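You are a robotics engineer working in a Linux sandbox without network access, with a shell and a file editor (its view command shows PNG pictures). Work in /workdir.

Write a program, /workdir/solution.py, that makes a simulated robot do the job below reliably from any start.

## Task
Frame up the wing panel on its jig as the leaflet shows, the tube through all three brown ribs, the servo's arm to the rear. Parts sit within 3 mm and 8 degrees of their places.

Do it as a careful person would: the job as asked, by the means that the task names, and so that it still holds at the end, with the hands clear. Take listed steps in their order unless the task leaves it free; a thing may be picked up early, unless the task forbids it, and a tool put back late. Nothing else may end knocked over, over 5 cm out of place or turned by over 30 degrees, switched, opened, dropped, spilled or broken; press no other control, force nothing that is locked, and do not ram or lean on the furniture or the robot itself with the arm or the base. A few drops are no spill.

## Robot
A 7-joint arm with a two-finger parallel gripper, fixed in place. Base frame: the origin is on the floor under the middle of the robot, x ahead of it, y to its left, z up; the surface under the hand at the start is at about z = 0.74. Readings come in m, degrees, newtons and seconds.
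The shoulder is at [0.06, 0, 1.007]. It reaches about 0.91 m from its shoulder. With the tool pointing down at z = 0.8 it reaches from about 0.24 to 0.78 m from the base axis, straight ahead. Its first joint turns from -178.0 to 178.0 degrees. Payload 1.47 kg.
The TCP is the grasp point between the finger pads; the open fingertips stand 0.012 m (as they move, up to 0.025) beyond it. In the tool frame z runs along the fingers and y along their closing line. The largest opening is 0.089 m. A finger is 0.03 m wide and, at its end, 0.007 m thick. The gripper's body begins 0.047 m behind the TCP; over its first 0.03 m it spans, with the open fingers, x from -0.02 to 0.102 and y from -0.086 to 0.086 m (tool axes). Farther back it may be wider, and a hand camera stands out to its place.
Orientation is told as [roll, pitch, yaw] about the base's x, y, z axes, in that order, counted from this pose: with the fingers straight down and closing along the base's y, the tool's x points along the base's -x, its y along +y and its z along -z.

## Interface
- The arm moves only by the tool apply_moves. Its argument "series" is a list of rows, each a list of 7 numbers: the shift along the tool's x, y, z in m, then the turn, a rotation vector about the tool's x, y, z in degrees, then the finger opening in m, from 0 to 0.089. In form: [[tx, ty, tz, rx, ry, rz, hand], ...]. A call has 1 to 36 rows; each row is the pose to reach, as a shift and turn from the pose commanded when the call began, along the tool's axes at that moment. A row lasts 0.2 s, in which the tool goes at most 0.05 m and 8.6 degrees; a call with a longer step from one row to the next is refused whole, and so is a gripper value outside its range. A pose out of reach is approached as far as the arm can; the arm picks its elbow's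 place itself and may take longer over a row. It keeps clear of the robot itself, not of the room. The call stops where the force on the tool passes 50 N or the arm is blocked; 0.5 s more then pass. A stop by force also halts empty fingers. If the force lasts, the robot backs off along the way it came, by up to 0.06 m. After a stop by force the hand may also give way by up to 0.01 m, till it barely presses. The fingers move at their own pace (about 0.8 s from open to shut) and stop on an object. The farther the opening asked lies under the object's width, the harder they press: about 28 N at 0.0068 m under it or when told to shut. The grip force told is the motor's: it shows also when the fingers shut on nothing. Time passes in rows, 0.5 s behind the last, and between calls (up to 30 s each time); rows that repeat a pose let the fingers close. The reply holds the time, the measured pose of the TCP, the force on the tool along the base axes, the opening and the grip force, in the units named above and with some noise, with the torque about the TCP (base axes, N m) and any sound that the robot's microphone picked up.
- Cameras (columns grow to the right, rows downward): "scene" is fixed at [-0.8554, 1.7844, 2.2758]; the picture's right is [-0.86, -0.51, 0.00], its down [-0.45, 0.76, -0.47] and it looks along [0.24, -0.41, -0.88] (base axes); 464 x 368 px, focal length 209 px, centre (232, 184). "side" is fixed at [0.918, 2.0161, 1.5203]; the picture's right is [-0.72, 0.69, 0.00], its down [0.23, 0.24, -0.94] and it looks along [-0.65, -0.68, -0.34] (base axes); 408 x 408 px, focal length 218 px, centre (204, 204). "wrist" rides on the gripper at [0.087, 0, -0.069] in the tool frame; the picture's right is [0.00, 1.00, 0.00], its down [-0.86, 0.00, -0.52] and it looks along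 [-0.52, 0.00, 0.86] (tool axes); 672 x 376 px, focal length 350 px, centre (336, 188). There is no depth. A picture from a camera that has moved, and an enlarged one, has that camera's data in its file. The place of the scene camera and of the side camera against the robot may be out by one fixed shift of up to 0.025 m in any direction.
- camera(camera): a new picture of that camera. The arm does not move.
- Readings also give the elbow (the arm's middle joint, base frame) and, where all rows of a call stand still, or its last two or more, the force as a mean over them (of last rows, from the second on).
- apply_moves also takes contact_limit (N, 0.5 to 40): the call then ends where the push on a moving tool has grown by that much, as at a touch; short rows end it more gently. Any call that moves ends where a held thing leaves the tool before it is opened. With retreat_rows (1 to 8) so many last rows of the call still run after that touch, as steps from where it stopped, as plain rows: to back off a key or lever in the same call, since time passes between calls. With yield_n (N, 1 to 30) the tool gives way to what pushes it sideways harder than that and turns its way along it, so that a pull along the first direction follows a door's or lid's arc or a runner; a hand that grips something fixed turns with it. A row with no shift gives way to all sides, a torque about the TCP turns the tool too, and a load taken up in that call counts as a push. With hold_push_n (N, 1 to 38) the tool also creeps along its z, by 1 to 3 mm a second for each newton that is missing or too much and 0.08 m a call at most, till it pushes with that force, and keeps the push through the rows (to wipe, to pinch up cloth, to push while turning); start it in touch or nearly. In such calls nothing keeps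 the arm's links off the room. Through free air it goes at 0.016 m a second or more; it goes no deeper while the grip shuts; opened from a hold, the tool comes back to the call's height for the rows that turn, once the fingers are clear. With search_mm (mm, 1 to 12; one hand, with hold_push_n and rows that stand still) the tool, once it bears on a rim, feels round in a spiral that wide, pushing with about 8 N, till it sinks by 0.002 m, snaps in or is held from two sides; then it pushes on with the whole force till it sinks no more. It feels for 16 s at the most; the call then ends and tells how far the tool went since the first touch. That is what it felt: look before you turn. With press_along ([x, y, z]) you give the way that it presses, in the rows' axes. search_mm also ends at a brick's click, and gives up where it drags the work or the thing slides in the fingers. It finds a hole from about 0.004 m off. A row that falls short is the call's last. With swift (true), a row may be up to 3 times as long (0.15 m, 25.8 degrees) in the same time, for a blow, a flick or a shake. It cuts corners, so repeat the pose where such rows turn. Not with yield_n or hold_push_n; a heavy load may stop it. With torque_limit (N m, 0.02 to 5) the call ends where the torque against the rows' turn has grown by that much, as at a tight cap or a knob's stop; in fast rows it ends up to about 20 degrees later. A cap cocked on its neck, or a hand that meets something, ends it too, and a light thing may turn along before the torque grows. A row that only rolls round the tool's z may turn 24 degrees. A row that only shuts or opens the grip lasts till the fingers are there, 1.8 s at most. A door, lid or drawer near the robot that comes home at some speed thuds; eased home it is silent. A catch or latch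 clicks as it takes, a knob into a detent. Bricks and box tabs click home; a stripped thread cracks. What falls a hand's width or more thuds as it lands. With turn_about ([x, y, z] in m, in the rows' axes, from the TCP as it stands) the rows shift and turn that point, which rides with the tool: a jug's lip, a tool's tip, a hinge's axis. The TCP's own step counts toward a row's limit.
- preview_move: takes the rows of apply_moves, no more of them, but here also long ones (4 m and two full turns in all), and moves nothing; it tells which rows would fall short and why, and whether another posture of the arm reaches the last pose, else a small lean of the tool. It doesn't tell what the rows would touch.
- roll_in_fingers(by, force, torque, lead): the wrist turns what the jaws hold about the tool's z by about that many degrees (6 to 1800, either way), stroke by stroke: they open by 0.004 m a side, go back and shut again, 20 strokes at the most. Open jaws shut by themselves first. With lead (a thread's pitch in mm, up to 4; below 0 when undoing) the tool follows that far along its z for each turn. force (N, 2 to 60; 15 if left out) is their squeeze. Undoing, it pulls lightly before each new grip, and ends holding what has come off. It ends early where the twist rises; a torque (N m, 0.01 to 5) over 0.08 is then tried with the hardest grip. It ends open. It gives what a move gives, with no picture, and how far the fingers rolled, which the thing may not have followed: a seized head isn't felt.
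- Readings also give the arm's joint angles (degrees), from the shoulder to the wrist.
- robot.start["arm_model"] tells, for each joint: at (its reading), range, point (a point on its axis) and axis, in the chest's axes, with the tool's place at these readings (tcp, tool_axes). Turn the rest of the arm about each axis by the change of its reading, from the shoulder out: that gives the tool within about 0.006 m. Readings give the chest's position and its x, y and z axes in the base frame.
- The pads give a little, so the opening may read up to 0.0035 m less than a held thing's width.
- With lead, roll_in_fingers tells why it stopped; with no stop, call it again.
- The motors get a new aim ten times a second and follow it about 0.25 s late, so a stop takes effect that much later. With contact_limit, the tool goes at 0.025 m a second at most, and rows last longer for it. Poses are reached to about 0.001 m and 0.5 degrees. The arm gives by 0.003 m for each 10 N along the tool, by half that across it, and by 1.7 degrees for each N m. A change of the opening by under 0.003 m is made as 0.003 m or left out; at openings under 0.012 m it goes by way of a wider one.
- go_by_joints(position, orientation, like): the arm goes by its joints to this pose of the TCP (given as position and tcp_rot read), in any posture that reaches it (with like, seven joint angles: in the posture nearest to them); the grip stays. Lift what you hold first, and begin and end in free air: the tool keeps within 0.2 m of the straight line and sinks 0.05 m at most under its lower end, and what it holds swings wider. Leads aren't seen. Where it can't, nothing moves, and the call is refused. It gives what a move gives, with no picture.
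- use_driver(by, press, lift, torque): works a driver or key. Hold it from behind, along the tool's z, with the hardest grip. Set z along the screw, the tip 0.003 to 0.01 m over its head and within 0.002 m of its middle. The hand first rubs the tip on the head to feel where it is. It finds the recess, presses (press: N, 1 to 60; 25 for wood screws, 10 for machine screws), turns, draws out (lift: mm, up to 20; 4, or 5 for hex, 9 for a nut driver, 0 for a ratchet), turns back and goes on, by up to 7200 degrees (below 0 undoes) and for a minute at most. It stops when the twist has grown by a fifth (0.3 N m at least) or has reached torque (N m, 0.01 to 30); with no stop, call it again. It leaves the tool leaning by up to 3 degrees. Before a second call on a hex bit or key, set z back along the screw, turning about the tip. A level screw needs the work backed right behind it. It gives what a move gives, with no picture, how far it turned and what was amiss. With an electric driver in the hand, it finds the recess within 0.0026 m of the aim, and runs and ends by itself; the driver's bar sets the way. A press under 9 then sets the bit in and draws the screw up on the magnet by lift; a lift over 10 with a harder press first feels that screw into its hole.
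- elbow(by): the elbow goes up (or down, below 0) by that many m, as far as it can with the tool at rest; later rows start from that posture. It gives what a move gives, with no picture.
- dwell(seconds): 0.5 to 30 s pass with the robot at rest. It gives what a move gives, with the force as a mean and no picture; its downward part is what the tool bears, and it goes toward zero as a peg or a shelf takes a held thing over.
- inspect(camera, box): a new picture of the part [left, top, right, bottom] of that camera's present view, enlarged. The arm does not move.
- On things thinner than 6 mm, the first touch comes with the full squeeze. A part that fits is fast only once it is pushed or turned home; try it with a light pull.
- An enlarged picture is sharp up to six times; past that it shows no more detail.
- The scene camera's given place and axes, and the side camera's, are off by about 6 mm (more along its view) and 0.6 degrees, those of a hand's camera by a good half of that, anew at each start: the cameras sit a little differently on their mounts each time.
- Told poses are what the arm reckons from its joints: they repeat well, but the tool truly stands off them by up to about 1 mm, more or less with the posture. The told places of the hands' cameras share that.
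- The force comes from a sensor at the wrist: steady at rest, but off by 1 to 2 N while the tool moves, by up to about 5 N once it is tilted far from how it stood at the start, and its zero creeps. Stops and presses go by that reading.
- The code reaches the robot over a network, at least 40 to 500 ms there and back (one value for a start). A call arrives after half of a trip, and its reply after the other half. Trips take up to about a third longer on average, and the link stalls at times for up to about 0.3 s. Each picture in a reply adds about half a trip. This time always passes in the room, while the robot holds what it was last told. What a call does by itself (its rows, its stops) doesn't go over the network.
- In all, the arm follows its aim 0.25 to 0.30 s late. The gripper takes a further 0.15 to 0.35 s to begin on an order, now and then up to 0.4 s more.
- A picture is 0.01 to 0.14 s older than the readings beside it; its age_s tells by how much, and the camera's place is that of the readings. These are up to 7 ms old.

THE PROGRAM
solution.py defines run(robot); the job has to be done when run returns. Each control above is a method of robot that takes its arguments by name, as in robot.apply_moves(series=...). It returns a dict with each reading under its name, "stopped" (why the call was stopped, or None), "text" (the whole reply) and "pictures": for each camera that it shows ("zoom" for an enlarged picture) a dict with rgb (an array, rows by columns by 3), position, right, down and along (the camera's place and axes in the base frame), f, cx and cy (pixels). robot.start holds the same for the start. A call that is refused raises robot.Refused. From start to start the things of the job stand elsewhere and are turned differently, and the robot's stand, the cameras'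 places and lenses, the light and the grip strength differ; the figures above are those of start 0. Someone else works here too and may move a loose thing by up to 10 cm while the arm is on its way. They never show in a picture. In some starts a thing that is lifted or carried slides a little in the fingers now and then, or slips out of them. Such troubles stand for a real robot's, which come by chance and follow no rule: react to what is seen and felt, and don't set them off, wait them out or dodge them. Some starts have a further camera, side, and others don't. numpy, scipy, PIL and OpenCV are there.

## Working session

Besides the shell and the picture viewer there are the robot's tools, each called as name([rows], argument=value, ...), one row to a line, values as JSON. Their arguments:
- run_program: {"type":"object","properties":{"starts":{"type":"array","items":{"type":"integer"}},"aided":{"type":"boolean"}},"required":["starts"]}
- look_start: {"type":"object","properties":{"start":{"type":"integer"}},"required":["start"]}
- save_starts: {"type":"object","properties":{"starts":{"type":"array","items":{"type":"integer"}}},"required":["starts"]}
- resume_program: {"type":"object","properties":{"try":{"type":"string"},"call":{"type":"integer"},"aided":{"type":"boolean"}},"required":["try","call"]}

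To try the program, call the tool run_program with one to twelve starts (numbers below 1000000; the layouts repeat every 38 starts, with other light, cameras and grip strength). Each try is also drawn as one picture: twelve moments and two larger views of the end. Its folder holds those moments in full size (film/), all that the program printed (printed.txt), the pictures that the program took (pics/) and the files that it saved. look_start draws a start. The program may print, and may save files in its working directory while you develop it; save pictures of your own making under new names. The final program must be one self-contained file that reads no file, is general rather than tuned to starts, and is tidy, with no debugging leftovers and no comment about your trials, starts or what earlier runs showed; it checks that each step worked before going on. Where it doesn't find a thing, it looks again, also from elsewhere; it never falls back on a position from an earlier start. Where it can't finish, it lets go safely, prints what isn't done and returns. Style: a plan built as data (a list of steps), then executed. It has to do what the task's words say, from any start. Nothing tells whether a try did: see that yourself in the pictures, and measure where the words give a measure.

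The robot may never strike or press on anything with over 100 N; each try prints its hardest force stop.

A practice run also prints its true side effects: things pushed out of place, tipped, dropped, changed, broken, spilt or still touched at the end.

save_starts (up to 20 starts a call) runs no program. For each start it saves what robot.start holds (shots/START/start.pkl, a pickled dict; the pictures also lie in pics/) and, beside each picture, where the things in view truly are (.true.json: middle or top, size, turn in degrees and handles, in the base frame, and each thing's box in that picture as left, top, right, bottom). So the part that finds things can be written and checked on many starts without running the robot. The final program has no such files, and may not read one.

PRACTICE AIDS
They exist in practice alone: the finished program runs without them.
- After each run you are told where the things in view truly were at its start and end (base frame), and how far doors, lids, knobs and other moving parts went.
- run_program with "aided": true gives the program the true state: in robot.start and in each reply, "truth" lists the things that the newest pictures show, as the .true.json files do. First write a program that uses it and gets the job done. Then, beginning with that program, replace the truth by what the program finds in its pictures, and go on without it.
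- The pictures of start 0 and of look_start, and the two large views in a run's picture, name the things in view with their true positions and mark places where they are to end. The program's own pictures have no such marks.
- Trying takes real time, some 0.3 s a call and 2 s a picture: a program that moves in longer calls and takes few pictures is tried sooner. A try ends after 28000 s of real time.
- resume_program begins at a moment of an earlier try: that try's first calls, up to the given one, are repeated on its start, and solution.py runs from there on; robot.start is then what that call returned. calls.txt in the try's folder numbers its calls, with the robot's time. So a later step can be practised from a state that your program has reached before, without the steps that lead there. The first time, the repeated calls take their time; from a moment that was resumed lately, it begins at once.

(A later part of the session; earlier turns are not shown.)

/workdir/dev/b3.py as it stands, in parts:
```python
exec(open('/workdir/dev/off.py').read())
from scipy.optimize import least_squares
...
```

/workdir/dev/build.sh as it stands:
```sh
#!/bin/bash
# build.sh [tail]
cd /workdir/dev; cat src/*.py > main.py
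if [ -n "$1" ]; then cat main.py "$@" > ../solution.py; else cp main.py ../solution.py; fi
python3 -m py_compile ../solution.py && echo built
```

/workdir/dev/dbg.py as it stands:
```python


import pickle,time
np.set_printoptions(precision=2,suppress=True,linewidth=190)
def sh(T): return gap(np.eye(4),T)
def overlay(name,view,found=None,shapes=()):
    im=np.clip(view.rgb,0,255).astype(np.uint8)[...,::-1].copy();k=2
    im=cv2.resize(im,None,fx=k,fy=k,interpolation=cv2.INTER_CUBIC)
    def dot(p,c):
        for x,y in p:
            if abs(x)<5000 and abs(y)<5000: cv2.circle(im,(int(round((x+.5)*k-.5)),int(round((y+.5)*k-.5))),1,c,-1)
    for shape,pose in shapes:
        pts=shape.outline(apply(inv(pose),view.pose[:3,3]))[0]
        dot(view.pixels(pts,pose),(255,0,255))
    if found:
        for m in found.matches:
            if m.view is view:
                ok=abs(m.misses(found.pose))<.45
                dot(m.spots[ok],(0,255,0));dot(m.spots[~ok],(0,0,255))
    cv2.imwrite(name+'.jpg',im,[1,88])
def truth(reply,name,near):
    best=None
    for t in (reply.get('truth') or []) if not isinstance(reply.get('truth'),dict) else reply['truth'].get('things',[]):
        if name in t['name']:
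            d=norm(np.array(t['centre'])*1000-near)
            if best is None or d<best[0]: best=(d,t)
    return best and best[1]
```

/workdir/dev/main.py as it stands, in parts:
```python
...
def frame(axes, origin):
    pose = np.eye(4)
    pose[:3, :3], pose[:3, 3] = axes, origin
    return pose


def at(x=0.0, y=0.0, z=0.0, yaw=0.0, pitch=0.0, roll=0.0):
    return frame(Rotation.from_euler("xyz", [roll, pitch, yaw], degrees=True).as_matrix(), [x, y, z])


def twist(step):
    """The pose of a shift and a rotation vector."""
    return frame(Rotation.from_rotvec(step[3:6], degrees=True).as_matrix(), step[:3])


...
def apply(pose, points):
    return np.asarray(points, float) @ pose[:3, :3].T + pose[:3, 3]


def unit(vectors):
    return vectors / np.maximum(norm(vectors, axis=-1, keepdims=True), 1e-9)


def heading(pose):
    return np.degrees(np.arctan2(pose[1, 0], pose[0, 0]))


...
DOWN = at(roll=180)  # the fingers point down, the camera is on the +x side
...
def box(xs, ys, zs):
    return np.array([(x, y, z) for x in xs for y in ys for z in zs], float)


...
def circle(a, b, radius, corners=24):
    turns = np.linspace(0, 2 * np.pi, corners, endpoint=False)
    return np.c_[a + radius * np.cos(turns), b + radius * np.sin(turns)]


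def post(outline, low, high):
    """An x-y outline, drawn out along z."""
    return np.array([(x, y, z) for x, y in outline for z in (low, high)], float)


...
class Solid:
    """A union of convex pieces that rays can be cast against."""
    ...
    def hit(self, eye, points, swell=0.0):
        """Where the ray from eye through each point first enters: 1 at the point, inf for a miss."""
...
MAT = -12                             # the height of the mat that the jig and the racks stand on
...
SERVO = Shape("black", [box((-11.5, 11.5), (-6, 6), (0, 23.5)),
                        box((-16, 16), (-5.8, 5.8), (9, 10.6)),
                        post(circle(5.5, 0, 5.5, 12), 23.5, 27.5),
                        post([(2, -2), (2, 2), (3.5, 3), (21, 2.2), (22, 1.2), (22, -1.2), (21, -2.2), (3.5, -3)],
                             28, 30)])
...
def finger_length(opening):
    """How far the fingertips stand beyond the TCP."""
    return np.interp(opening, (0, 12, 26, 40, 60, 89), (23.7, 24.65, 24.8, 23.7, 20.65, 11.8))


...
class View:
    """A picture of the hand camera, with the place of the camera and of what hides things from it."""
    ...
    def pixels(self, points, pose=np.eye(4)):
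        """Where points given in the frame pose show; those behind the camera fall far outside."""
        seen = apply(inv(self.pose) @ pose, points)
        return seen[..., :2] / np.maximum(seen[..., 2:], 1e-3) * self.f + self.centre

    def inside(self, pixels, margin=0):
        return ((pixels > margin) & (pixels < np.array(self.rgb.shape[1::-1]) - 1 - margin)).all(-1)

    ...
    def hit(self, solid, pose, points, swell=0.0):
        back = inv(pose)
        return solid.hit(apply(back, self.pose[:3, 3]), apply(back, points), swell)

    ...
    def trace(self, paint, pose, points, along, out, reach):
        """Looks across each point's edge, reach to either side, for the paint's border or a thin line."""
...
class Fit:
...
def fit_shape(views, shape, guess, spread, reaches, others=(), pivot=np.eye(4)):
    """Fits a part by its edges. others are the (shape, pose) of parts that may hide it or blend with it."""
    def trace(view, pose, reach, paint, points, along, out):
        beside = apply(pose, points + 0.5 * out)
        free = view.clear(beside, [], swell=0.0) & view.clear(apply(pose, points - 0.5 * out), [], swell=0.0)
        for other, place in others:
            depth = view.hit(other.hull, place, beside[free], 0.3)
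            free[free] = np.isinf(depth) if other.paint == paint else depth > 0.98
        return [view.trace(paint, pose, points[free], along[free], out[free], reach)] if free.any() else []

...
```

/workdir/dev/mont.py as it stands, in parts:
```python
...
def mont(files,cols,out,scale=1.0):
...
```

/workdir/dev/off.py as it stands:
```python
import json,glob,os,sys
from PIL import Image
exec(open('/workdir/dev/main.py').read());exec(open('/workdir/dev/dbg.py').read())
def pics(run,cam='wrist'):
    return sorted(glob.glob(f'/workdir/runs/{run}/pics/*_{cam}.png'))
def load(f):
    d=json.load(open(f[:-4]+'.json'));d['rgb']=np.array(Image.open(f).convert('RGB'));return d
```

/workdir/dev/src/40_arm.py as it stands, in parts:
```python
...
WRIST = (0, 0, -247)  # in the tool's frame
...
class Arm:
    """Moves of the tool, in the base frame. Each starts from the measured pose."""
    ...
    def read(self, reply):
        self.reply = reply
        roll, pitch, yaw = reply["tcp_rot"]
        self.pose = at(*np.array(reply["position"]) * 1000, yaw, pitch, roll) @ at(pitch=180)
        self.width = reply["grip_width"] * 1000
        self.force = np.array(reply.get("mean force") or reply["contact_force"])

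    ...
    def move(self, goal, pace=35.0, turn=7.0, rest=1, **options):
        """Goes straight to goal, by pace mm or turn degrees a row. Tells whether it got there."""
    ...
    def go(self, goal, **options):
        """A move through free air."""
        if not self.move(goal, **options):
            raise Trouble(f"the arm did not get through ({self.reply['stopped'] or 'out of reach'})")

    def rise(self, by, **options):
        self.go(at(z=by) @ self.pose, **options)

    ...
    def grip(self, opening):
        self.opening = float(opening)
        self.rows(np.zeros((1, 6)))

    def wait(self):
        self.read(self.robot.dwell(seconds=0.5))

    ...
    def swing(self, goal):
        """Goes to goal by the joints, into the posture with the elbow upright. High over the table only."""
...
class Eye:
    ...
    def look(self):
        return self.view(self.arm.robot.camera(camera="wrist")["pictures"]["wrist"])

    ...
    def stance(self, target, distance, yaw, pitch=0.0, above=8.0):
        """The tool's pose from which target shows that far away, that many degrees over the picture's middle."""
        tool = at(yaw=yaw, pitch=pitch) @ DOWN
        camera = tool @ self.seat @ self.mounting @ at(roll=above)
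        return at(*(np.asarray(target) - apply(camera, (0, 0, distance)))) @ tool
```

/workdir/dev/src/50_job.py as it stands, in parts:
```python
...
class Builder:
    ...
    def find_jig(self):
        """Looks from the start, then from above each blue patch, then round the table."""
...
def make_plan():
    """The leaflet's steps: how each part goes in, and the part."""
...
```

View /tmp/l.png

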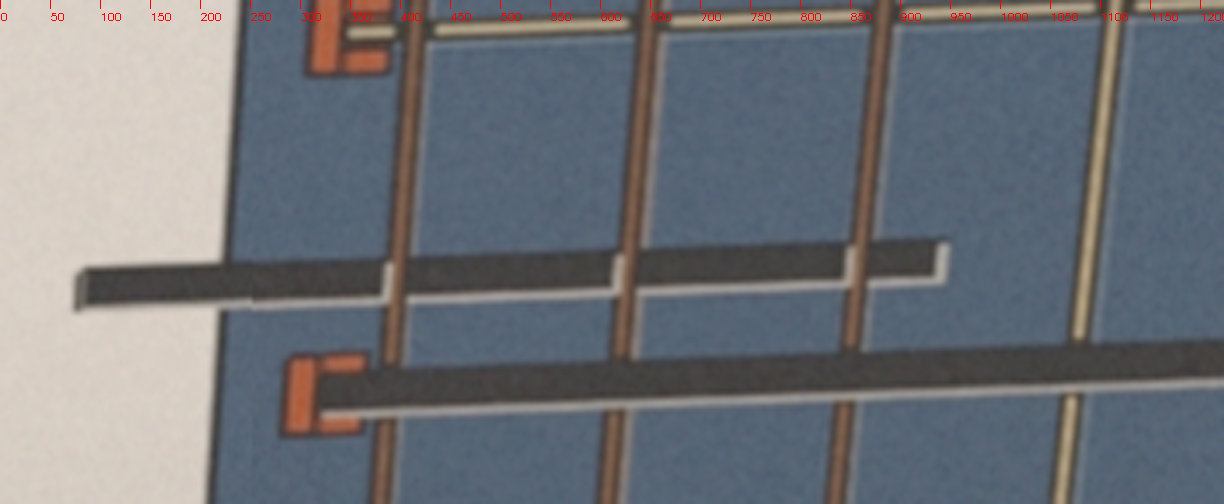

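```bash
cd /workdir/dev; cat > t5.py <<'EOF'

def run(robot):
    plan=make_plan()
    b=Builder(robot,[p for _,p in plan]);a=b.arm
    b.find_jig()
    for y in (-110,100):
        a.swing(b.eye.stance(apply(b.jig,(-165,y,MAT)),250,heading(b.jig),-10,above=10))
        r=robot.camera(camera='wrist')
        for t in r['truth']:
            if 'servo' in t['name']: print(t['name'],apply(inv(b.jig),np.array(t['centre'])*1000).round(),t['centre'][2],t['yaw'],t['tilt'])
EOF
./build.sh dbg.py t5.py
```

```text
built
```

run_program(starts=[13,15,16,22,25,26,27,28], aided=true)

```text
start 13: the program ran to its end; ended at 13 s after 9 calls; force stops 0; side effects: none; picture: runs/018_start13/film.png
truly, at the start (base frame, m): tall slotted spar middle [0.6, -0.266, 0.757], turned 0.0 degrees; low slotted spar middle [0.6, -0.3, 0.755], turned 0.0 degrees; root rib middle [0.511, 0.298, 0.761], turned -90.0 degrees; root rib middle [0.676, 0.261, 0.761], turned -90.0 degrees; root rib middle [0.511, 0.187, 0.761], turned -90.0 degrees; wing rib middle [0.511, 0.335, 0.761], turned -90.0 degrees; wing rib middle [0.511, 0.261, 0.761], turned -90.0 degrees; wing rib middle [0.511, 0.224, 0.761], turned -90.0 degrees; wing rib middle [0.676, 0.335, 0.761], turned -90.0 degrees; wing rib middle [0.676, 0.298, 0.761], turned -90.0 degrees; wing rib middle [0.676, 0.224, 0.761], turned -90.0 degrees; carbon joiner tube middle [0.47, 0.07, 0.761], turned -90.0 degrees; servo mount middle [0.422, 0.017, 0.759], turned -170.0 degrees; carbon top spar middle [0.6, -0.334, 0.762], turned 0.0 degrees; leading edge strip middle [0.6, -0.368, 0.766], turned 0.0 degrees; trailing edge strip middle [0.6, -0.414, 0.763], turned 0.0 degrees
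truly, at the end (base frame, m): tall slotted spar middle [0.6, -0.266, 0.757], turned 0.0 degrees; low slotted spar middle [0.6, -0.3, 0.755], turned 0.0 degrees; root rib middle [0.511, 0.298, 0.761], turned -90.0 degrees; root rib middle [0.676, 0.261, 0.761], turned -90.0 degrees; root rib middle [0.511, 0.187, 0.761], turned -90.0 degrees; wing rib middle [0.511, 0.335, 0.761], turned -90.0 degrees; wing rib middle [0.511, 0.261, 0.761], turned -90.0 degrees; wing rib middle [0.511, 0.224, 0.761], turned -90.0 degrees; wing rib middle [0.676, 0.335, 0.761], turned -90.0 degrees; wing rib middle [0.676, 0.298, 0.761], turned -90.0 degrees; wing rib middle [0.676, 0.224, 0.761], turned -90.0 degrees; carbon joiner tube middle [0.47, 0.07, 0.761], turned -90.0 degrees; servo mount middle [0.422, 0.017, 0.759], turned -170.0 degrees; carbon top spar middle [0.6, -0.334, 0.762], turned 0.0 degrees; leading edge strip middle [0.6, -0.368, 0.766], turned 0.0 degrees; trailing edge strip middle [0.6, -0.414, 0.763], turned 0.0 degrees
servo mount [-202.   57.   -5.] 0.759 -170.0 0
wing servo [-201. -191.    0.] 0.764 175.0 0
servo mount [-202.   57.   -5.] 0.759 -170.0 0

start 15: the program ran to its end; ended at 12 s after 9 calls; force stops 0; side effects: none; picture: runs/018_start15/film.png
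truly, at the start (base frame, m): tall slotted spar middle [0.6, -0.266, 0.757], turned 0.0 degrees; low slotted spar middle [0.6, -0.3, 0.755], turned 0.0 degrees; root rib middle [0.511, 0.298, 0.761], turned -90.0 degrees; root rib middle [0.676, 0.261, 0.761], turned -90.0 degrees; root rib middle [0.511, 0.187, 0.761], turned -90.0 degrees; wing rib middle [0.511, 0.335, 0.761], turned -90.0 degrees; wing rib middle [0.511, 0.261, 0.761], turned -90.0 degrees; wing rib middle [0.511, 0.224, 0.761], turned -90.0 degrees; wing rib middle [0.676, 0.335, 0.761], turned -90.0 degrees; wing rib middle [0.676, 0.298, 0.761], turned -90.0 degrees; wing rib middle [0.676, 0.224, 0.761], turned -90.0 degrees; carbon joiner tube middle [0.47, 0.07, 0.761], turned -90.0 degrees; servo mount middle [0.428, -0.06, 0.759], turned -175.0 degrees; carbon top spar middle [0.6, -0.334, 0.762], turned 0.0 degrees; leading edge strip middle [0.6, -0.368, 0.766], turned 0.0 degrees; trailing edge strip middle [0.6, -0.414, 0.763], turned 0.0 degrees
truly, at the end (base frame, m): tall slotted spar middle [0.6, -0.266, 0.757], turned 0.0 degrees; low slotted spar middle [0.6, -0.3, 0.755], turned 0.0 degrees; root rib middle [0.511, 0.298, 0.761], turned -90.0 degrees; root rib middle [0.676, 0.261, 0.761], turned -90.0 degrees; root rib middle [0.511, 0.187, 0.761], turned -90.0 degrees; wing rib middle [0.511, 0.335, 0.761], turned -90.0 degrees; wing rib middle [0.511, 0.261, 0.761], turned -90.0 degrees; wing rib middle [0.511, 0.224, 0.761], turned -90.0 degrees; wing rib middle [0.676, 0.335, 0.761], turned -90.0 degrees; wing rib middle [0.676, 0.298, 0.761], turned -90.0 degrees; wing rib middle [0.676, 0.224, 0.761], turned -90.0 degrees; carbon joiner tube middle [0.47, 0.07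, 0.761], turned -90.0 degrees; servo mount middle [0.428, -0.06, 0.759], turned -175.0 degrees; wing servo middle [0.432, -0.199, 0.764], turned 6.0 degrees; carbon top spar middle [0.6, -0.334, 0.762], turned 0.0 degrees; leading edge strip middle [0.6, -0.368, 0.766], turned 0.0 degrees
servo mount [-190.  -23.   -5.] 0.759 -175.0 0
wing servo [-186. -162.    0.] 0.764 6.0 0
servo mount [-190.  -23.   -5.] 0.759 -175.0 0
wing servo [-186. -162.    0.] 0.764 6.0 0

start 16: the program ran to its end; ended at 11 s after 9 calls; force stops 0; side effects: none; picture: runs/018_start16/film.png
truly, at the start (base frame, m): tall slotted spar middle [0.307, -0.542, 0.757], turned -45.0 degrees; root rib middle [0.643, -0.08, 0.761], turned -135.0 degrees; root rib middle [0.733, -0.222, 0.761], turned -135.0 degrees; root rib middle [0.564, -0.158, 0.761], turned -135.0 degrees; wing rib middle [0.669, -0.053, 0.761], turned -135.0 degrees; wing rib middle [0.617, -0.106, 0.761], turned -135.0 degrees; wing rib middle [0.59, -0.132, 0.761], turned -135.0 degrees; wing rib middle [0.786, -0.17, 0.761], turned -135.0 degrees; wing rib middle [0.76, -0.196, 0.761], turned -135.0 degrees; wing rib middle [0.707, -0.249, 0.761], turned -135.0 degrees; carbon joiner tube middle [0.453, -0.212, 0.761], turned -135.0 degrees; carbon top spar middle [0.259, -0.59, 0.762], turned -45.0 degrees; leading edge strip middle [0.235, -0.614, 0.766], turned -45.0 degrees; trailing edge strip middle [0.202, -0.646, 0.763], turned -45.0 degrees; green kit board middle [0.467, -0.382, 0.751], turned -135.0 degrees; wing jig middle [0.481, -0.396, 0.759], turned -135.0 degrees
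truly, at the end (base frame, m): tall slotted spar middle [0.307, -0.542, 0.757], turned -45.0 degrees; root rib middle [0.643, -0.08, 0.761], turned -135.0 degrees; root rib middle [0.564, -0.158, 0.761], turned -135.0 degrees; wing rib middle [0.617, -0.106, 0.761], turned -135.0 degrees; wing rib middle [0.59, -0.132, 0.761], turned -135.0 degrees; carbon joiner tube middle [0.453, -0.212, 0.761], turned -135.0 degrees; servo mount middle [0.298, -0.291, 0.758], turned -69.0 degrees; wing servo middle [0.283, -0.397, 0.764], turned 140.0 degrees; carbon top spar middle [0.259, -0.59, 0.762], turned -45.0 degrees; leading edge strip middle [0.235, -0.614, 0.766], turned -45.0 degrees; trailing edge strip middle [0.202, -0.646, 0.763], turned -45.0 degrees; green kit board middle [0.467, -0.382, 0.751], turned -135.0 degrees; wing jig middle [0.481, -0.396, 0.759], turned -135.0 degrees
servo mount [-207.  -53.   -6.] 0.758 -69.0 18
wing servo [-143. -139.    0.] 0.764 140.0 0
servo mount [-207.  -53.   -6.] 0.758 -69.0 18
wing servo [-143. -139.    0.] 0.764 140.0 0

start 22: the program ran to its end; ended at 13 s after 9 calls; force stops 0; side effects: none; picture: runs/018_start22/film.png
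truly, at the start (base frame, m): tall slotted spar middle [0.55, -0.316, 0.757], turned 0.0 degrees; low slotted spar middle [0.55, -0.35, 0.755], turned 0.0 degrees; root rib middle [0.461, 0.248, 0.761], turned -90.0 degrees; root rib middle [0.626, 0.211, 0.761], turned -90.0 degrees; root rib middle [0.461, 0.137, 0.761], turned -90.0 degrees; wing rib middle [0.461, 0.285, 0.761], turned -90.0 degrees; wing rib middle [0.461, 0.211, 0.761], turned -90.0 degrees; wing rib middle [0.461, 0.174, 0.761], turned -90.0 degrees; wing rib middle [0.626, 0.285, 0.761], turned -90.0 degrees; wing rib middle [0.626, 0.248, 0.761], turned -90.0 degrees; wing rib middle [0.626, 0.174, 0.761], turned -90.0 degrees; carbon joiner tube middle [0.42, 0.02, 0.761], turned -90.0 degrees; leading edge strip middle [0.55, -0.418, 0.766], turned 0.0 degrees; trailing edge strip middle [0.55, -0.464, 0.763], turned 0.0 degrees; sunscreen middle [0.415, 0.535, 0.781], turned -100.0 degrees; field tray middle [0.545, 0.58, 0.755], turned 0.0 degrees
truly, at the end (base frame, m): tall slotted spar middle [0.55, -0.316, 0.757], turned 0.0 degrees; low slotted spar middle [0.55, -0.35, 0.755], turned 0.0 degrees; root rib middle [0.461, 0.248, 0.761], turned -90.0 degrees; root rib middle [0.626, 0.211, 0.761], turned -90.0 degrees; root rib middle [0.461, 0.137, 0.761], turned -90.0 degrees; wing rib middle [0.461, 0.285, 0.761], turned -90.0 degrees; wing rib middle [0.461, 0.211, 0.761], turned -90.0 degrees; wing rib middle [0.461, 0.174, 0.761], turned -90.0 degrees; wing rib middle [0.626, 0.285, 0.761], turned -90.0 degrees; wing rib middle [0.626, 0.248, 0.761], turned -90.0 degrees; wing rib middle [0.626, 0.174, 0.761], turned -90.0 degrees; carbon joiner tube middle [0.42,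 0.02, 0.761], turned -90.0 degrees; servo mount middle [0.393, -0.141, 0.759], turned 121.0 degrees; wing servo middle [0.376, -0.212, 0.764], turned 92.0 degrees; carbon top spar middle [0.55, -0.384, 0.762], turned 0.0 degrees; leading edge strip middle [0.55, -0.418, 0.766], turned 0.0 degrees
servo mount [-180.  -54.   -5.] 0.759 121.0 0
wing servo [-197. -125.    0.] 0.764 92.0 0
servo mount [-180.  -54.   -5.] 0.759 121.0 0
wing servo [-197. -125.    0.] 0.764 92.0 0

start 25: the program ran to its end; ended at 12 s after 9 calls; force stops 0; side effects: none; picture: runs/018_start25/film.png
truly, at the start (base frame, m): tall slotted spar middle [0.55, -0.266, 0.757], turned 0.0 degrees; low slotted spar middle [0.55, -0.3, 0.755], turned 0.0 degrees; root rib middle [0.461, 0.298, 0.761], turned -90.0 degrees; root rib middle [0.626, 0.261, 0.761], turned -90.0 degrees; root rib middle [0.461, 0.187, 0.761], turned -90.0 degrees; wing rib middle [0.461, 0.335, 0.761], turned -90.0 degrees; wing rib middle [0.461, 0.261, 0.761], turned -90.0 degrees; wing rib middle [0.461, 0.224, 0.761], turned -90.0 degrees; wing rib middle [0.626, 0.335, 0.761], turned -90.0 degrees; wing rib middle [0.626, 0.298, 0.761], turned -90.0 degrees; wing rib middle [0.626, 0.224, 0.761], turned -90.0 degrees; carbon joiner tube middle [0.42, 0.07, 0.761], turned -90.0 degrees; servo mount middle [0.373, 0.094, 0.759], turned 21.0 degrees; carbon top spar middle [0.55, -0.334, 0.762], turned 0.0 degrees; leading edge strip middle [0.55, -0.368, 0.766], turned 0.0 degrees; trailing edge strip middle [0.55, -0.414, 0.763], turned 0.0 degrees
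truly, at the end (base frame, m): tall slotted spar middle [0.55, -0.266, 0.757], turned 0.0 degrees; root rib middle [0.461, 0.298, 0.761], turned -90.0 degrees; root rib middle [0.461, 0.187, 0.761], turned -90.0 degrees; wing rib middle [0.461, 0.335, 0.761], turned -90.0 degrees; wing rib middle [0.461, 0.261, 0.761], turned -90.0 degrees; wing rib middle [0.461, 0.224, 0.761], turned -90.0 degrees; carbon joiner tube middle [0.42, 0.07, 0.761], turned -90.0 degrees; servo mount middle [0.373, 0.094, 0.759], turned 21.0 degrees; carbon top spar middle [0.55, -0.334, 0.762], turned 0.0 degrees; leading edge strip middle [0.55, -0.368, 0.766], turned 0.0 degrees; trailing edge strip middle [0.55, -0.414, 0.763], turned 0.0 degrees; green kit board middle [0.55, -0.04, 0.751], turned -90.0 degrees; wing jig middle [0.57, -0.04, 0.759], turned -90.0 degrees
servo mount [-195.  135.   -5.] 0.759 21.0 0
wing servo [-143. -151.    0.] 0.764 -117.0 0
servo mount [-195.  135.   -5.] 0.759 21.0 0

start 26: the program ran to its end; ended at 14 s after 9 calls; force stops 0; side effects: none; picture: runs/018_start26/film.png
truly, at the start (base frame, m): tall slotted spar middle [0.55, -0.266, 0.757], turned 0.0 degrees; low slotted spar middle [0.55, -0.3, 0.755], turned 0.0 degrees; root rib middle [0.461, 0.298, 0.761], turned -90.0 degrees; root rib middle [0.626, 0.261, 0.761], turned -90.0 degrees; root rib middle [0.461, 0.187, 0.761], turned -90.0 degrees; wing rib middle [0.461, 0.335, 0.761], turned -90.0 degrees; wing rib middle [0.461, 0.261, 0.761], turned -90.0 degrees; wing rib middle [0.461, 0.224, 0.761], turned -90.0 degrees; wing rib middle [0.626, 0.335, 0.761], turned -90.0 degrees; wing rib middle [0.626, 0.298, 0.761], turned -90.0 degrees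; wing rib middle [0.626, 0.224, 0.761], turned -90.0 degrees; carbon joiner tube middle [0.42, 0.07, 0.761], turned -90.0 degrees; carbon top spar middle [0.55, -0.334, 0.762], turned 0.0 degrees; leading edge strip middle [0.55, -0.368, 0.766], turned 0.0 degrees; trailing edge strip middle [0.55, -0.414, 0.763], turned 0.0 degrees; sunscreen middle [0.415, 0.585, 0.781], turned -100.0 degrees
truly, at the end (base frame, m): tall slotted spar middle [0.55, -0.266, 0.757], turned 0.0 degrees; low slotted spar middle [0.55, -0.3, 0.755], turned 0.0 degrees; root rib middle [0.461, 0.298, 0.761], turned -90.0 degrees; root rib middle [0.626, 0.261, 0.761], turned -90.0 degrees; root rib middle [0.461, 0.187, 0.761], turned -90.0 degrees; wing rib middle [0.461, 0.335, 0.761], turned -90.0 degrees; wing rib middle [0.461, 0.261, 0.761], turned -90.0 degrees; wing rib middle [0.461, 0.224, 0.761], turned -90.0 degrees; wing rib middle [0.626, 0.335, 0.761], turned -90.0 degrees; wing rib middle [0.626, 0.298, 0.761], turned -90.0 degrees; wing rib middle [0.626, 0.224, 0.761], turned -90.0 degrees; carbon joiner tube middle [0.42, 0.07, 0.761], turned -90.0 degrees; wing servo middle [0.419, -0.061, 0.764], turned -112.0 degrees; leading edge strip middle [0.55, -0.368, 0.766], turned 0.0 degrees; trailing edge strip middle [0.55, -0.414, 0.763], turned 0.0 degrees; green kit board middle [0.55, -0.04, 0.751], turned -90.0 degrees
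servo mount [-168. -174.   -5.] 0.759 -82.0 0
wing servo [-156.  -21.    0.] 0.764 -112.0 0
wing servo [-156.  -21.    0.] 0.764 -112.0 0

start 27: the program ran to its end; ended at 14 s after 9 calls; force stops 0; side effects: none; picture: runs/018_start27/film.png
truly, at the start (base frame, m): tall slotted spar middle [0.55, -0.316, 0.757], turned 0.0 degrees; low slotted spar middle [0.55, -0.35, 0.755], turned 0.0 degrees; root rib middle [0.461, 0.248, 0.761], turned -90.0 degrees; root rib middle [0.626, 0.211, 0.761], turned -90.0 degrees; root rib middle [0.461, 0.137, 0.761], turned -90.0 degrees; wing rib middle [0.461, 0.285, 0.761], turned -90.0 degrees; wing rib middle [0.461, 0.211, 0.761], turned -90.0 degrees; wing rib middle [0.461, 0.174, 0.761], turned -90.0 degrees; wing rib middle [0.626, 0.285, 0.761], turned -90.0 degrees; wing rib middle [0.626, 0.248, 0.761], turned -90.0 degrees; wing rib middle [0.626, 0.174, 0.761], turned -90.0 degrees; carbon joiner tube middle [0.42, 0.02, 0.761], turned -90.0 degrees; carbon top spar middle [0.55, -0.384, 0.762], turned 0.0 degrees; leading edge strip middle [0.55, -0.418, 0.766], turned 0.0 degrees; trailing edge strip middle [0.55, -0.464, 0.763], turned 0.0 degrees; sunscreen middle [0.415, 0.535, 0.781], turned -100.0 degrees
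truly, at the end (base frame, m): tall slotted spar middle [0.55, -0.316, 0.757], turned 0.0 degrees; root rib middle [0.461, 0.137, 0.761], turned -90.0 degrees; wing rib middle [0.461, 0.285, 0.761], turned -90.0 degrees; wing rib middle [0.461, 0.211, 0.761], turned -90.0 degrees; wing rib middle [0.461, 0.174, 0.761], turned -90.0 degrees; wing rib middle [0.626, 0.285, 0.761], turned -90.0 degrees; carbon joiner tube middle [0.42, 0.02, 0.761], turned -90.0 degrees; servo mount middle [0.406, -0.162, 0.759], turned -5.0 degrees; carbon top spar middle [0.55, -0.384, 0.762], turned 0.0 degrees; leading edge strip middle [0.55, -0.418, 0.766], turned 0.0 degrees; trailing edge strip middle [0.55, -0.464, 0.763], turned 0.0 degrees; green kit board middle [0.55, -0.09, 0.751], turned -90.0 degrees; wing jig middle [0.57, -0.09, 0.759], turned -90.0 degrees; teal mailer front wall middle [0.677, -0.09, 0.596], turned to 0.0 degrees (shut 90.0, open 0.0)
truly, parts that move: teal mailer front wall turns from 90 (shut) to 0 (open) degrees: 0 at the start, 0 to 0 on the way, 0 at the end
servo mount [-161.  -74.   -5.] 0.759 -5.0 0
wing servo [-198. -157.    0.] 0.764 48.0 0
servo mount [-161.  -74.   -5.] 0.759 -5.0 0

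start 28: the program ran to its end; ended at 11 s after 9 calls; force stops 0; side effects: none; picture: runs/018_start28/film.png
truly, at the start (base frame, m): tall slotted spar middle [0.55, -0.316, 0.757], turned 0.0 degrees; low slotted spar middle [0.55, -0.35, 0.755], turned 0.0 degrees; root rib middle [0.461, 0.248, 0.761], turned -90.0 degrees; wing rib middle [0.461, 0.285, 0.761], turned -90.0 degrees; wing rib middle [0.626, 0.285, 0.761], turned -90.0 degrees; carbon joiner tube middle [0.42, 0.02, 0.761], turned -90.0 degrees; servo mount middle [0.398, -0.242, 0.759], turned -153.0 degrees; carbon top spar middle [0.55, -0.384, 0.762], turned 0.0 degrees; leading edge strip middle [0.55, -0.418, 0.766], turned 0.0 degrees; trailing edge strip middle [0.55, -0.464, 0.763], turned 0.0 degrees; green kit board middle [0.55, -0.09, 0.751], turned -90.0 degrees; wing jig middle [0.57, -0.09, 0.759], turned -90.0 degrees
truly, at the end (base frame, m): tall slotted spar middle [0.55, -0.316, 0.757], turned 0.0 degrees; low slotted spar middle [0.55, -0.35, 0.755], turned 0.0 degrees; root rib middle [0.461, 0.248, 0.761], turned -90.0 degrees; root rib middle [0.461, 0.137, 0.761], turned -90.0 degrees; wing rib middle [0.461, 0.285, 0.761], turned -90.0 degrees; wing rib middle [0.461, 0.211, 0.761], turned -90.0 degrees; wing rib middle [0.461, 0.174, 0.761], turned -90.0 degrees; wing rib middle [0.626, 0.285, 0.761], turned -90.0 degrees; carbon joiner tube middle [0.42, 0.02, 0.761], turned -90.0 degrees; servo mount middle [0.398, -0.242, 0.759], turned -153.0 degrees; wing servo middle [0.343, 0.056, 0.746], turned -48.0 degrees; leading edge strip middle [0.55, -0.418, 0.766], turned 0.0 degrees; trailing edge strip middle [0.55, -0.464,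 0.763], turned 0.0 degrees; green kit board middle [0.55, -0.09, 0.751], turned -90.0 degrees; wing jig middle [0.57, -0.09, 0.759], turned -90.0 degrees
servo mount [-172. -155.   -5.] 0.759 -153.0 0
wing servo [-228.  143.  -18.] 0.746 -48.0 90
servo mount [-172. -155.   -5.] 0.759 -153.0 0
wing servo [-228.  143.  -18.] 0.746 -48.0 90
```

```bash
cd /workdir/dev; cat > t5.py <<'EOF'

def run(robot):
    plan=make_plan()
    b=Builder(robot,[p for _,p in plan]);a=b.arm
    J=at(520,-90,761)
    a.swing(J@at(0,0,120)@DOWN)
    def probe(R,op,x=0):
        a.opening=op
        L=finger_length(op)
        T=J@at(x,20,0)@R@DOWN@at(z=-L)
        a.go(at(z=45)@T)
        a.wait()
        a.move(at(z=-3)@T,pace=3,contact_limit=3)
        a.wait()
        print(sh(R)[3:],op,'tips',apply(inv(J)@a.pose,(0,0,L)),a.force,a.reply['moment'],a.reply['joint angles'],(a.reply['stopped'] or '')[:30])
        a.rise(30)
    for p in (0,-8,-15,-30,-45,-60,-70,-80,0,15,30,40): probe(at(pitch=p),30,50)
    for r in (0,20,35,45,55): probe(at(roll=r),20)
    a.go(J@at(0,0,120)@DOWN)
    a.grip(60);v=b.eye.look()
    r=robot.inspect(camera='wrist',box=[60,0,260,160])
EOF
./build.sh dbg.py t5.py
```

```text
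built
```

run_program(starts=[0])

```text
start 0: the program crashed; ended at 61 s after 38 calls; force stops 0; side effects: none; picture: runs/019_start0/film.png
truly, at the start (base frame, m): tall slotted spar middle [0.5, -0.316, 0.757], turned 0.0 degrees; root rib middle [0.411, 0.248, 0.761], turned -90.0 degrees; root rib middle [0.576, 0.211, 0.761], turned -90.0 degrees; root rib middle [0.411, 0.137, 0.761], turned -90.0 degrees; wing rib middle [0.411, 0.285, 0.761], turned -90.0 degrees; wing rib middle [0.411, 0.211, 0.761], turned -90.0 degrees; wing rib middle [0.411, 0.174, 0.761], turned -90.0 degrees; wing rib middle [0.576, 0.285, 0.761], turned -90.0 degrees; wing rib middle [0.576, 0.248, 0.761], turned -90.0 degrees; wing rib middle [0.576, 0.174, 0.761], turned -90.0 degrees; carbon joiner tube middle [0.37, 0.02, 0.761], turned -90.0 degrees; carbon top spar middle [0.5, -0.384, 0.762], turned 0.0 degrees; leading edge strip middle [0.5, -0.418, 0.766], turned 0.0 degrees; trailing edge strip middle [0.5, -0.464, 0.763], turned 0.0 degrees; sunscreen middle [0.365, 0.535, 0.781], turned -100.0 degrees; wing jig middle [0.52, -0.09, 0.759], turned -90.0 degrees
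truly, at the end (base frame, m): tall slotted spar middle [0.5, -0.316, 0.757], turned 0.0 degrees; root rib middle [0.576, 0.211, 0.761], turned -90.0 degrees; wing rib middle [0.411, 0.285, 0.761], turned -90.0 degrees; wing rib middle [0.576, 0.285, 0.761], turned -90.0 degrees; wing rib middle [0.576, 0.174, 0.761], turned -90.0 degrees; carbon top spar middle [0.5, -0.384, 0.762], turned 0.0 degrees; leading edge strip middle [0.5, -0.418, 0.766], turned 0.0 degrees; trailing edge strip middle [0.5, -0.464, 0.763], turned 0.0 degrees; wing jig middle [0.52, -0.09, 0.759], turned -90.0 degrees; green kit board middle [0.5, -0.09, 0.751], turned -90.0 degrees; wing panel leaflet middle [0.811, -0.043, 0.873], turned -88.0 degrees
[0. 0. 0.] 30 tips [49.77 19.5   0.51] [-0.03 -0.13  0.25] [0.02, 0.0, 0.0] [-7.5, 23.9, -0.4, 117.8, 0.2, 38.6, -8.0] 
[ 0. -8.  0.] 30 tips [49.61 19.76  2.55] [ 0.03 -0.09  0.4 ] [0.01, -0.01, 0.01] [-8.3, 19.7, 0.2, 126.9, 2.2, 25.4, -10.0] 
[  0. -15.   0.] 30 tips [50.18 19.77  4.26] [-0.19 -0.25  0.26] [0.03, -0.04, 0.0] [-10.3, 17.6, 2.3, 133.5, 6.7, 14.1, -14.4] 
[  0. -30.   0.] 30 tips [49.98 19.66  7.92] [-0.36 -0.27  0.19] [0.05, -0.05, 0.02] [-33.4, 19.6, 29.2, 143.8, 26.4, -12.5, -35.7] 
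[  0. -45.   0.] 30 tips [49.75 20.37 10.93] [-0.63 -0.34  0.02] [0.04, -0.09, 0.03] [-55.6, 35.3, 48.1, 150.7, 13.9, -40.7, -37.8] 
[  0. -60.   0.] 30 tips [50.35 20.15 13.23] [-0.62 -0.34 -0.26] [0.03, -0.13, 0.04] [-57.2, 53.0, 43.1, 151.0, -4.4, -65.4, -40.1] 
[  0. -70.   0.] 30 tips [49.81 19.26 15.33] [-0.87 -0.25 -0.16] [0.01, -0.06, 0.03] [-56.6, 63.2, 38.2, 147.8, -16.8, -77.1, -42.1] 
Traceback (most recent call last):
  File "solution.py", line 904, in run
    for p in (0,-8,-15,-30,-45,-60,-70,-80,0,15,30,40): probe(at(pitch=p),30,50)
                                                        ~~~~~^^^^^^^^^^^^^^^^^^^
  File "solution.py", line 898, in probe
    a.go(at(z=45)@T)
    ~~~~^^^^^^^^^^^^
  File "solution.py", line 503, in go
    raise Trouble(f"the arm did not get through ({self.reply['stopped'] or 'out of reach'})")
<run_path>.Trouble: the arm did not get through (stopped in row 3: the arm was blocked (forearm on something outside); the commanded pose is now the measured one)
```

```bash
cd /workdir/dev; python3 - <<'EOF'
exec(open('off.py').read())
import pickle
st=pickle.load(open('../shots/7/start.pkl','rb'))
print(st['arm_model'])
class R: start=st
a=Arm(R)
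for J in ((570,-140),(670,-40),(670,-140),(620,-140)):
  spot=at(J[0]-40,J[1]-374,758)
  for lean in (0,5,10,20,29):
    t=at(z=65)@spot@at(pitch=-lean)@DOWN@at(z=-24.8)
    arm=apply(t,WRIST)-a.shoulder;al=arm@t[:3,2]
    print(J,lean,round(np.hypot(al,norm(arm-al*t[:3,2])-76)),end=' | ')
  print()
EOF
grep -n "" ../runs/017_start7/calls.txt | awk '$2>955 && $2<972' | cut -d: -f2; grep -A4 "^trailing" ../runs/017_start7/log.txt
```

```text
{'at': [-102.99, -42.3, 61.44, 117.88, 36.39, 86.57, 128.12], 'range': [[-175.0, 175.0], [-116.0, 118.0], [-175.0, 175.0], [-3.0, 181.0], [-175.0, 175.0], [-95.0, 178.0], [-175.0, 175.0]], 'point': [[0.06, 0.0, 0.0], [0.06, 0.0, 0.0], [0.1043, 0.1921, 0.2167], [0.1451, 0.1637, 0.2336], [0.3944, -0.0801, 0.2749], [0.3944, -0.0801, 0.2749], [0.4413, -0.1398, 0.1778]], 'axis': [[0.0, 0.0, 1.0], [0.9744, -0.2249, 0.0], [0.1513, 0.6557, 0.7397], [0.6119, 0.5256, -0.5911], [0.6155, -0.7857, -0.0614], [0.7873, 0.6166, 0.0013], [0.0001, 0.0021, -1.0]], 'slides': [False, False, False, False, False, False, False], 'tcp': [0.4413, -0.1395, 0.028], 'tool_axes': [[-1.0, 0.0009, -0.0001], [0.0009, 1.0, 0.0021], [0.0001, 0.0021, -1.0]]}
(570, -140) 0 627 | (570, -140) 5 610 | (570, -140) 10 595 | (570, -140) 20 566 | (570, -140) 29 543 | 
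(670, -40) 0 635 | (670, -40) 5 615 | (670, -40) 10 596 | (670, -40) 20 561 | (670, -40) 29 533 | 
(670, -140) 0 697 | (670, -140) 5 679 | (670, -140) 10 662 | (670, -140) 20 630 | (670, -140) 29 604 | 
(620, -140) 0 661 | (620, -140) 5 644 | (620, -140) 10 627 | (620, -140) 20 597 | (620, -140) 29 572 | 
700 956.0 s apply_moves
701 956.3 s camera
702 958.7 s apply_moves
703 959.0 s camera
704 961.2 s apply_moves
705 962.6 s apply_moves
706 962.9 s camera
707 964.8 s apply_moves
708 966.3 s apply_moves
709 968.3 s apply_moves
710 969.6 s dwell
711 970.9 s apply_moves
trailing edge 946.1
   fit[locate] 0.87 257 [ 1.07  0.14  0.57 -1.02  0.11  0.01] T-m [-0.1  1.1 -0.7] yaw 0.0 tilt 0
   fit[take] 0.89 124 [ 0.   -0.14  0.02  0.04  0.   -0.01] T-m [-0.1  1.2 -0.7] yaw 0.0 tilt 0
   rows {} tips [ -37.7  -377.1     7.33] F [-0.71  0.04  4.57] M [-0.04, 0.03, 0.0] w 0.0 stopped in row 1: the held thing left the tool; the commanded pose is now the measured one
   TROUBLE the fingers did not get hold of it tips [ -37.76 -377.06    7.43] 969.6 0.0
```

```bash
cd /workdir/dev; cat > pfit.py <<'EOF'
exec(open('/workdir/dev/off.py').read())
from scipy.optimize import least_squares
M0=twist(np.array([0.9,2.35,-5.2,0.03,0,0.05]))
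def V(name): return View(pickle.load(open(f'/workdir/runs/009_start0/{name}.pkl','rb')),np.ones(3),M0)
def edges_of(pieces):
    E=[]
    for pi,piece in enumerate(pieces):
        h=ConvexHull(piece)
        for i,nb in enumerate(h.neighbors):
            for k,j in enumerate(nb):
                one,two=h.equations[i,:3],h.equations[j,:3]
                if i<j and one@two<0.9999:
                    a,b=np.delete(h.simplices[i],k);L=norm(piece[a]-piece[b])
                    n=max(int(L/1.0),1)
                    for t in (np.arange(n)+.5)/n:
                        if L>4 and min(t,1-t)*L<1: continue
                        E.append((pi,a,b,t,*one,*two))
    return np.array(E)
def pts(pieces,E):
    off=np.cumsum([0]+[len(p) for p in pieces]);C=np.vstack(pieces);o=off[E[:,0].astype(int)]
    A,B=C[o+E[:,1].astype(int)],C[o+E[:,2].astype(int)]
    return A+(B-A)*E[:,3:4],unit(B-A)
def pfit(views,make,P,pose,fixed=(),reaches=(1.5,1,.7,.5,.5),sig=(5,5,.3,.2,.2,5),others=()):
    keys=[k for k in P if k not in fixed];P=dict(P);P0=dict(P);pose0=pose;step=np.zeros(6)
    for reach in reaches:
        pieces=make(**P);E=edges_of(pieces);S=Solid(pieces);p,al=pts(pieces,E);one,two=E[:,4:7],E[:,7:10];obs=[]
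        pose=pose0@twist(step)
        for v in views:
            eye=apply(inv(pose),v.pose[:3,3]);s=unit(eye-p);d1,d2=(one*s).sum(1),(two*s).sum(1)
            rim=d1*d2<0;cre=(np.minimum(d1,d2)>.15)&((one*two).sum(1)<.5)
            out=unit(np.cross(al,s));out*=np.sign((out*(one+two)).sum(1)+1e-9)[:,None]
            vis=(S.hit(eye,p+.15*unit(one+two))>0.9995)&(rim|cre)&v.inside(v.pixels(p,pose),8)
            for sol,T in others: vis&=v.hit(sol,T,apply(pose,p),.5)>1
            idx=np.nonzero(vis)[0]
            m=v.trace('shade',pose,p[idx],al[idx],out[idx],reach)
            keep=[idx[np.argmin(norm(p[idx]-q,axis=1))] for q in m.points]
            obs.append((v,np.array(keep),m))
        def res(x):
            Q=dict(P);Q.update(zip(keys,x[6:]));q,_=pts(make(**Q),E);T=pose0@twist(x[:6])
            r=[((v.pixels(q[k],T)-m.spots)*m.normals).sum(1)/m.scales for v,k,m in obs]
            return np.concatenate(r+[x[:6]/sig*.15,(x[6:]-[P0[k] for k in keys])*.03])
        r=least_squares(res,np.r_[step,[P[k] for k in keys]],loss='cauchy',f_scale=reach/4)
        step=r.x[:6];P.update(zip(keys,r.x[6:]))
    pose=pose0@twist(step)
    print({k:round(float(v),2) for k,v in P.items()},step,'inl',np.mean(abs(r.fun)<.2))
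    ims=[]
    for v,k,m in obs:
        im=(255*(np.clip(v.rgb,0,255)/255)**.6).astype(np.uint8)[...,::-1].copy()
        q=v.pixels(pts(make(**P),E)[0][k],pose)
        for (x,y) in q: cv2.circle(im,(int(round(x)),int(round(y))),1,(255,0,255),-1)
        ims.append(im)
    return P,pose,ims
def show(ims,cols=2,scale=1):
    for i,im in enumerate(ims): cv2.imwrite(f'/tmp/s{i}.png',im)
    import mont;mont.mont([f'/tmp/s{i}.png' for i in range(len(ims))],cols,'/tmp/m.png',scale)
EOF
cat > c1.py <<'EOF'
exec(open('pfit.py').read())
views=[V(f'servo{i}') for i in range(4)]
Ts=pickle.load(open('Ts.pkl','rb'));print(sh(Ts))
def make(L,W,H,lx,lw,l0,l1,cx,cr,a0,a1,ax0,ax1,aw0,aw1,bx0,bx1,b0,b1):
    return [box((-L,L),(-W,W),(0,H)),box((-lx,lx),(-lw,lw),(l0,l1)),post(circle(cx,0,cr,16),H,a0-.3),
      post([(ax0,-aw0+1.3),(ax0,aw0-1.3),(ax0+1.5,aw0),(ax1-1.2,aw1),(ax1,aw1-1),(ax1,1-aw1),(ax1-1.2,-aw1),(ax0+1.5,-aw0)],a0,a1),
      box((bx0,bx1),(-W-.25,W+.25),(b0,b1))]
P=dict(L=11.5,W=6,H=23.5,lx=16,lw=5.8,l0=9,l1=10.6,cx=5.5,cr=5.5,a0=28,a1=30,ax0=2,ax1=22,aw0=3,aw1=2.2,bx0=-9,bx1=9,b0=13,b1=21)
T=Ts if Ts[2,3]>100 else frame(Ts[:3,:3],Ts[:3,3]*1000)
T=at(384,-258,749,160)
f=fit_shape(views,SERVO,T,(5,5,1,.2,.2,5),(6,4,2,1));print(f.share,sh(f.pose))
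P,T,ims=pfit(views,make,P,f.pose,sig=(5,5,1,.2,.2,5));print(sh(T));show(ims,2,.9)
EOF
python3 c1.py
```

```text
[  0.39  -0.26   0.75  -0.01   0.04 159.96]
0.8674698795180723 [ 385.79 -259.92  750.08   -0.07    0.38  159.69]
{'L': 11.33, 'W': 5.63, 'H': 23.42, 'lx': 15.88, 'lw': 5.74, 'l0': 12.03, 'l1': 12.05, 'cx': 6.0, 'cr': 5.18, 'a0': 28.17, 'a1': 30.01, 'ax0': 2.15, 'ax1': 22.24, 'aw0': 2.98, 'aw1': 2.06, 'bx0': -8.96, 'bx1': 9.32, 'b0': 12.27, 'b1': 20.7} [-0.21 -0.13 -0.12 -0.19  0.01 -0.26] inl 0.740530303030303
[ 386.03 -259.88  749.96   -0.13    0.12  159.42]
```

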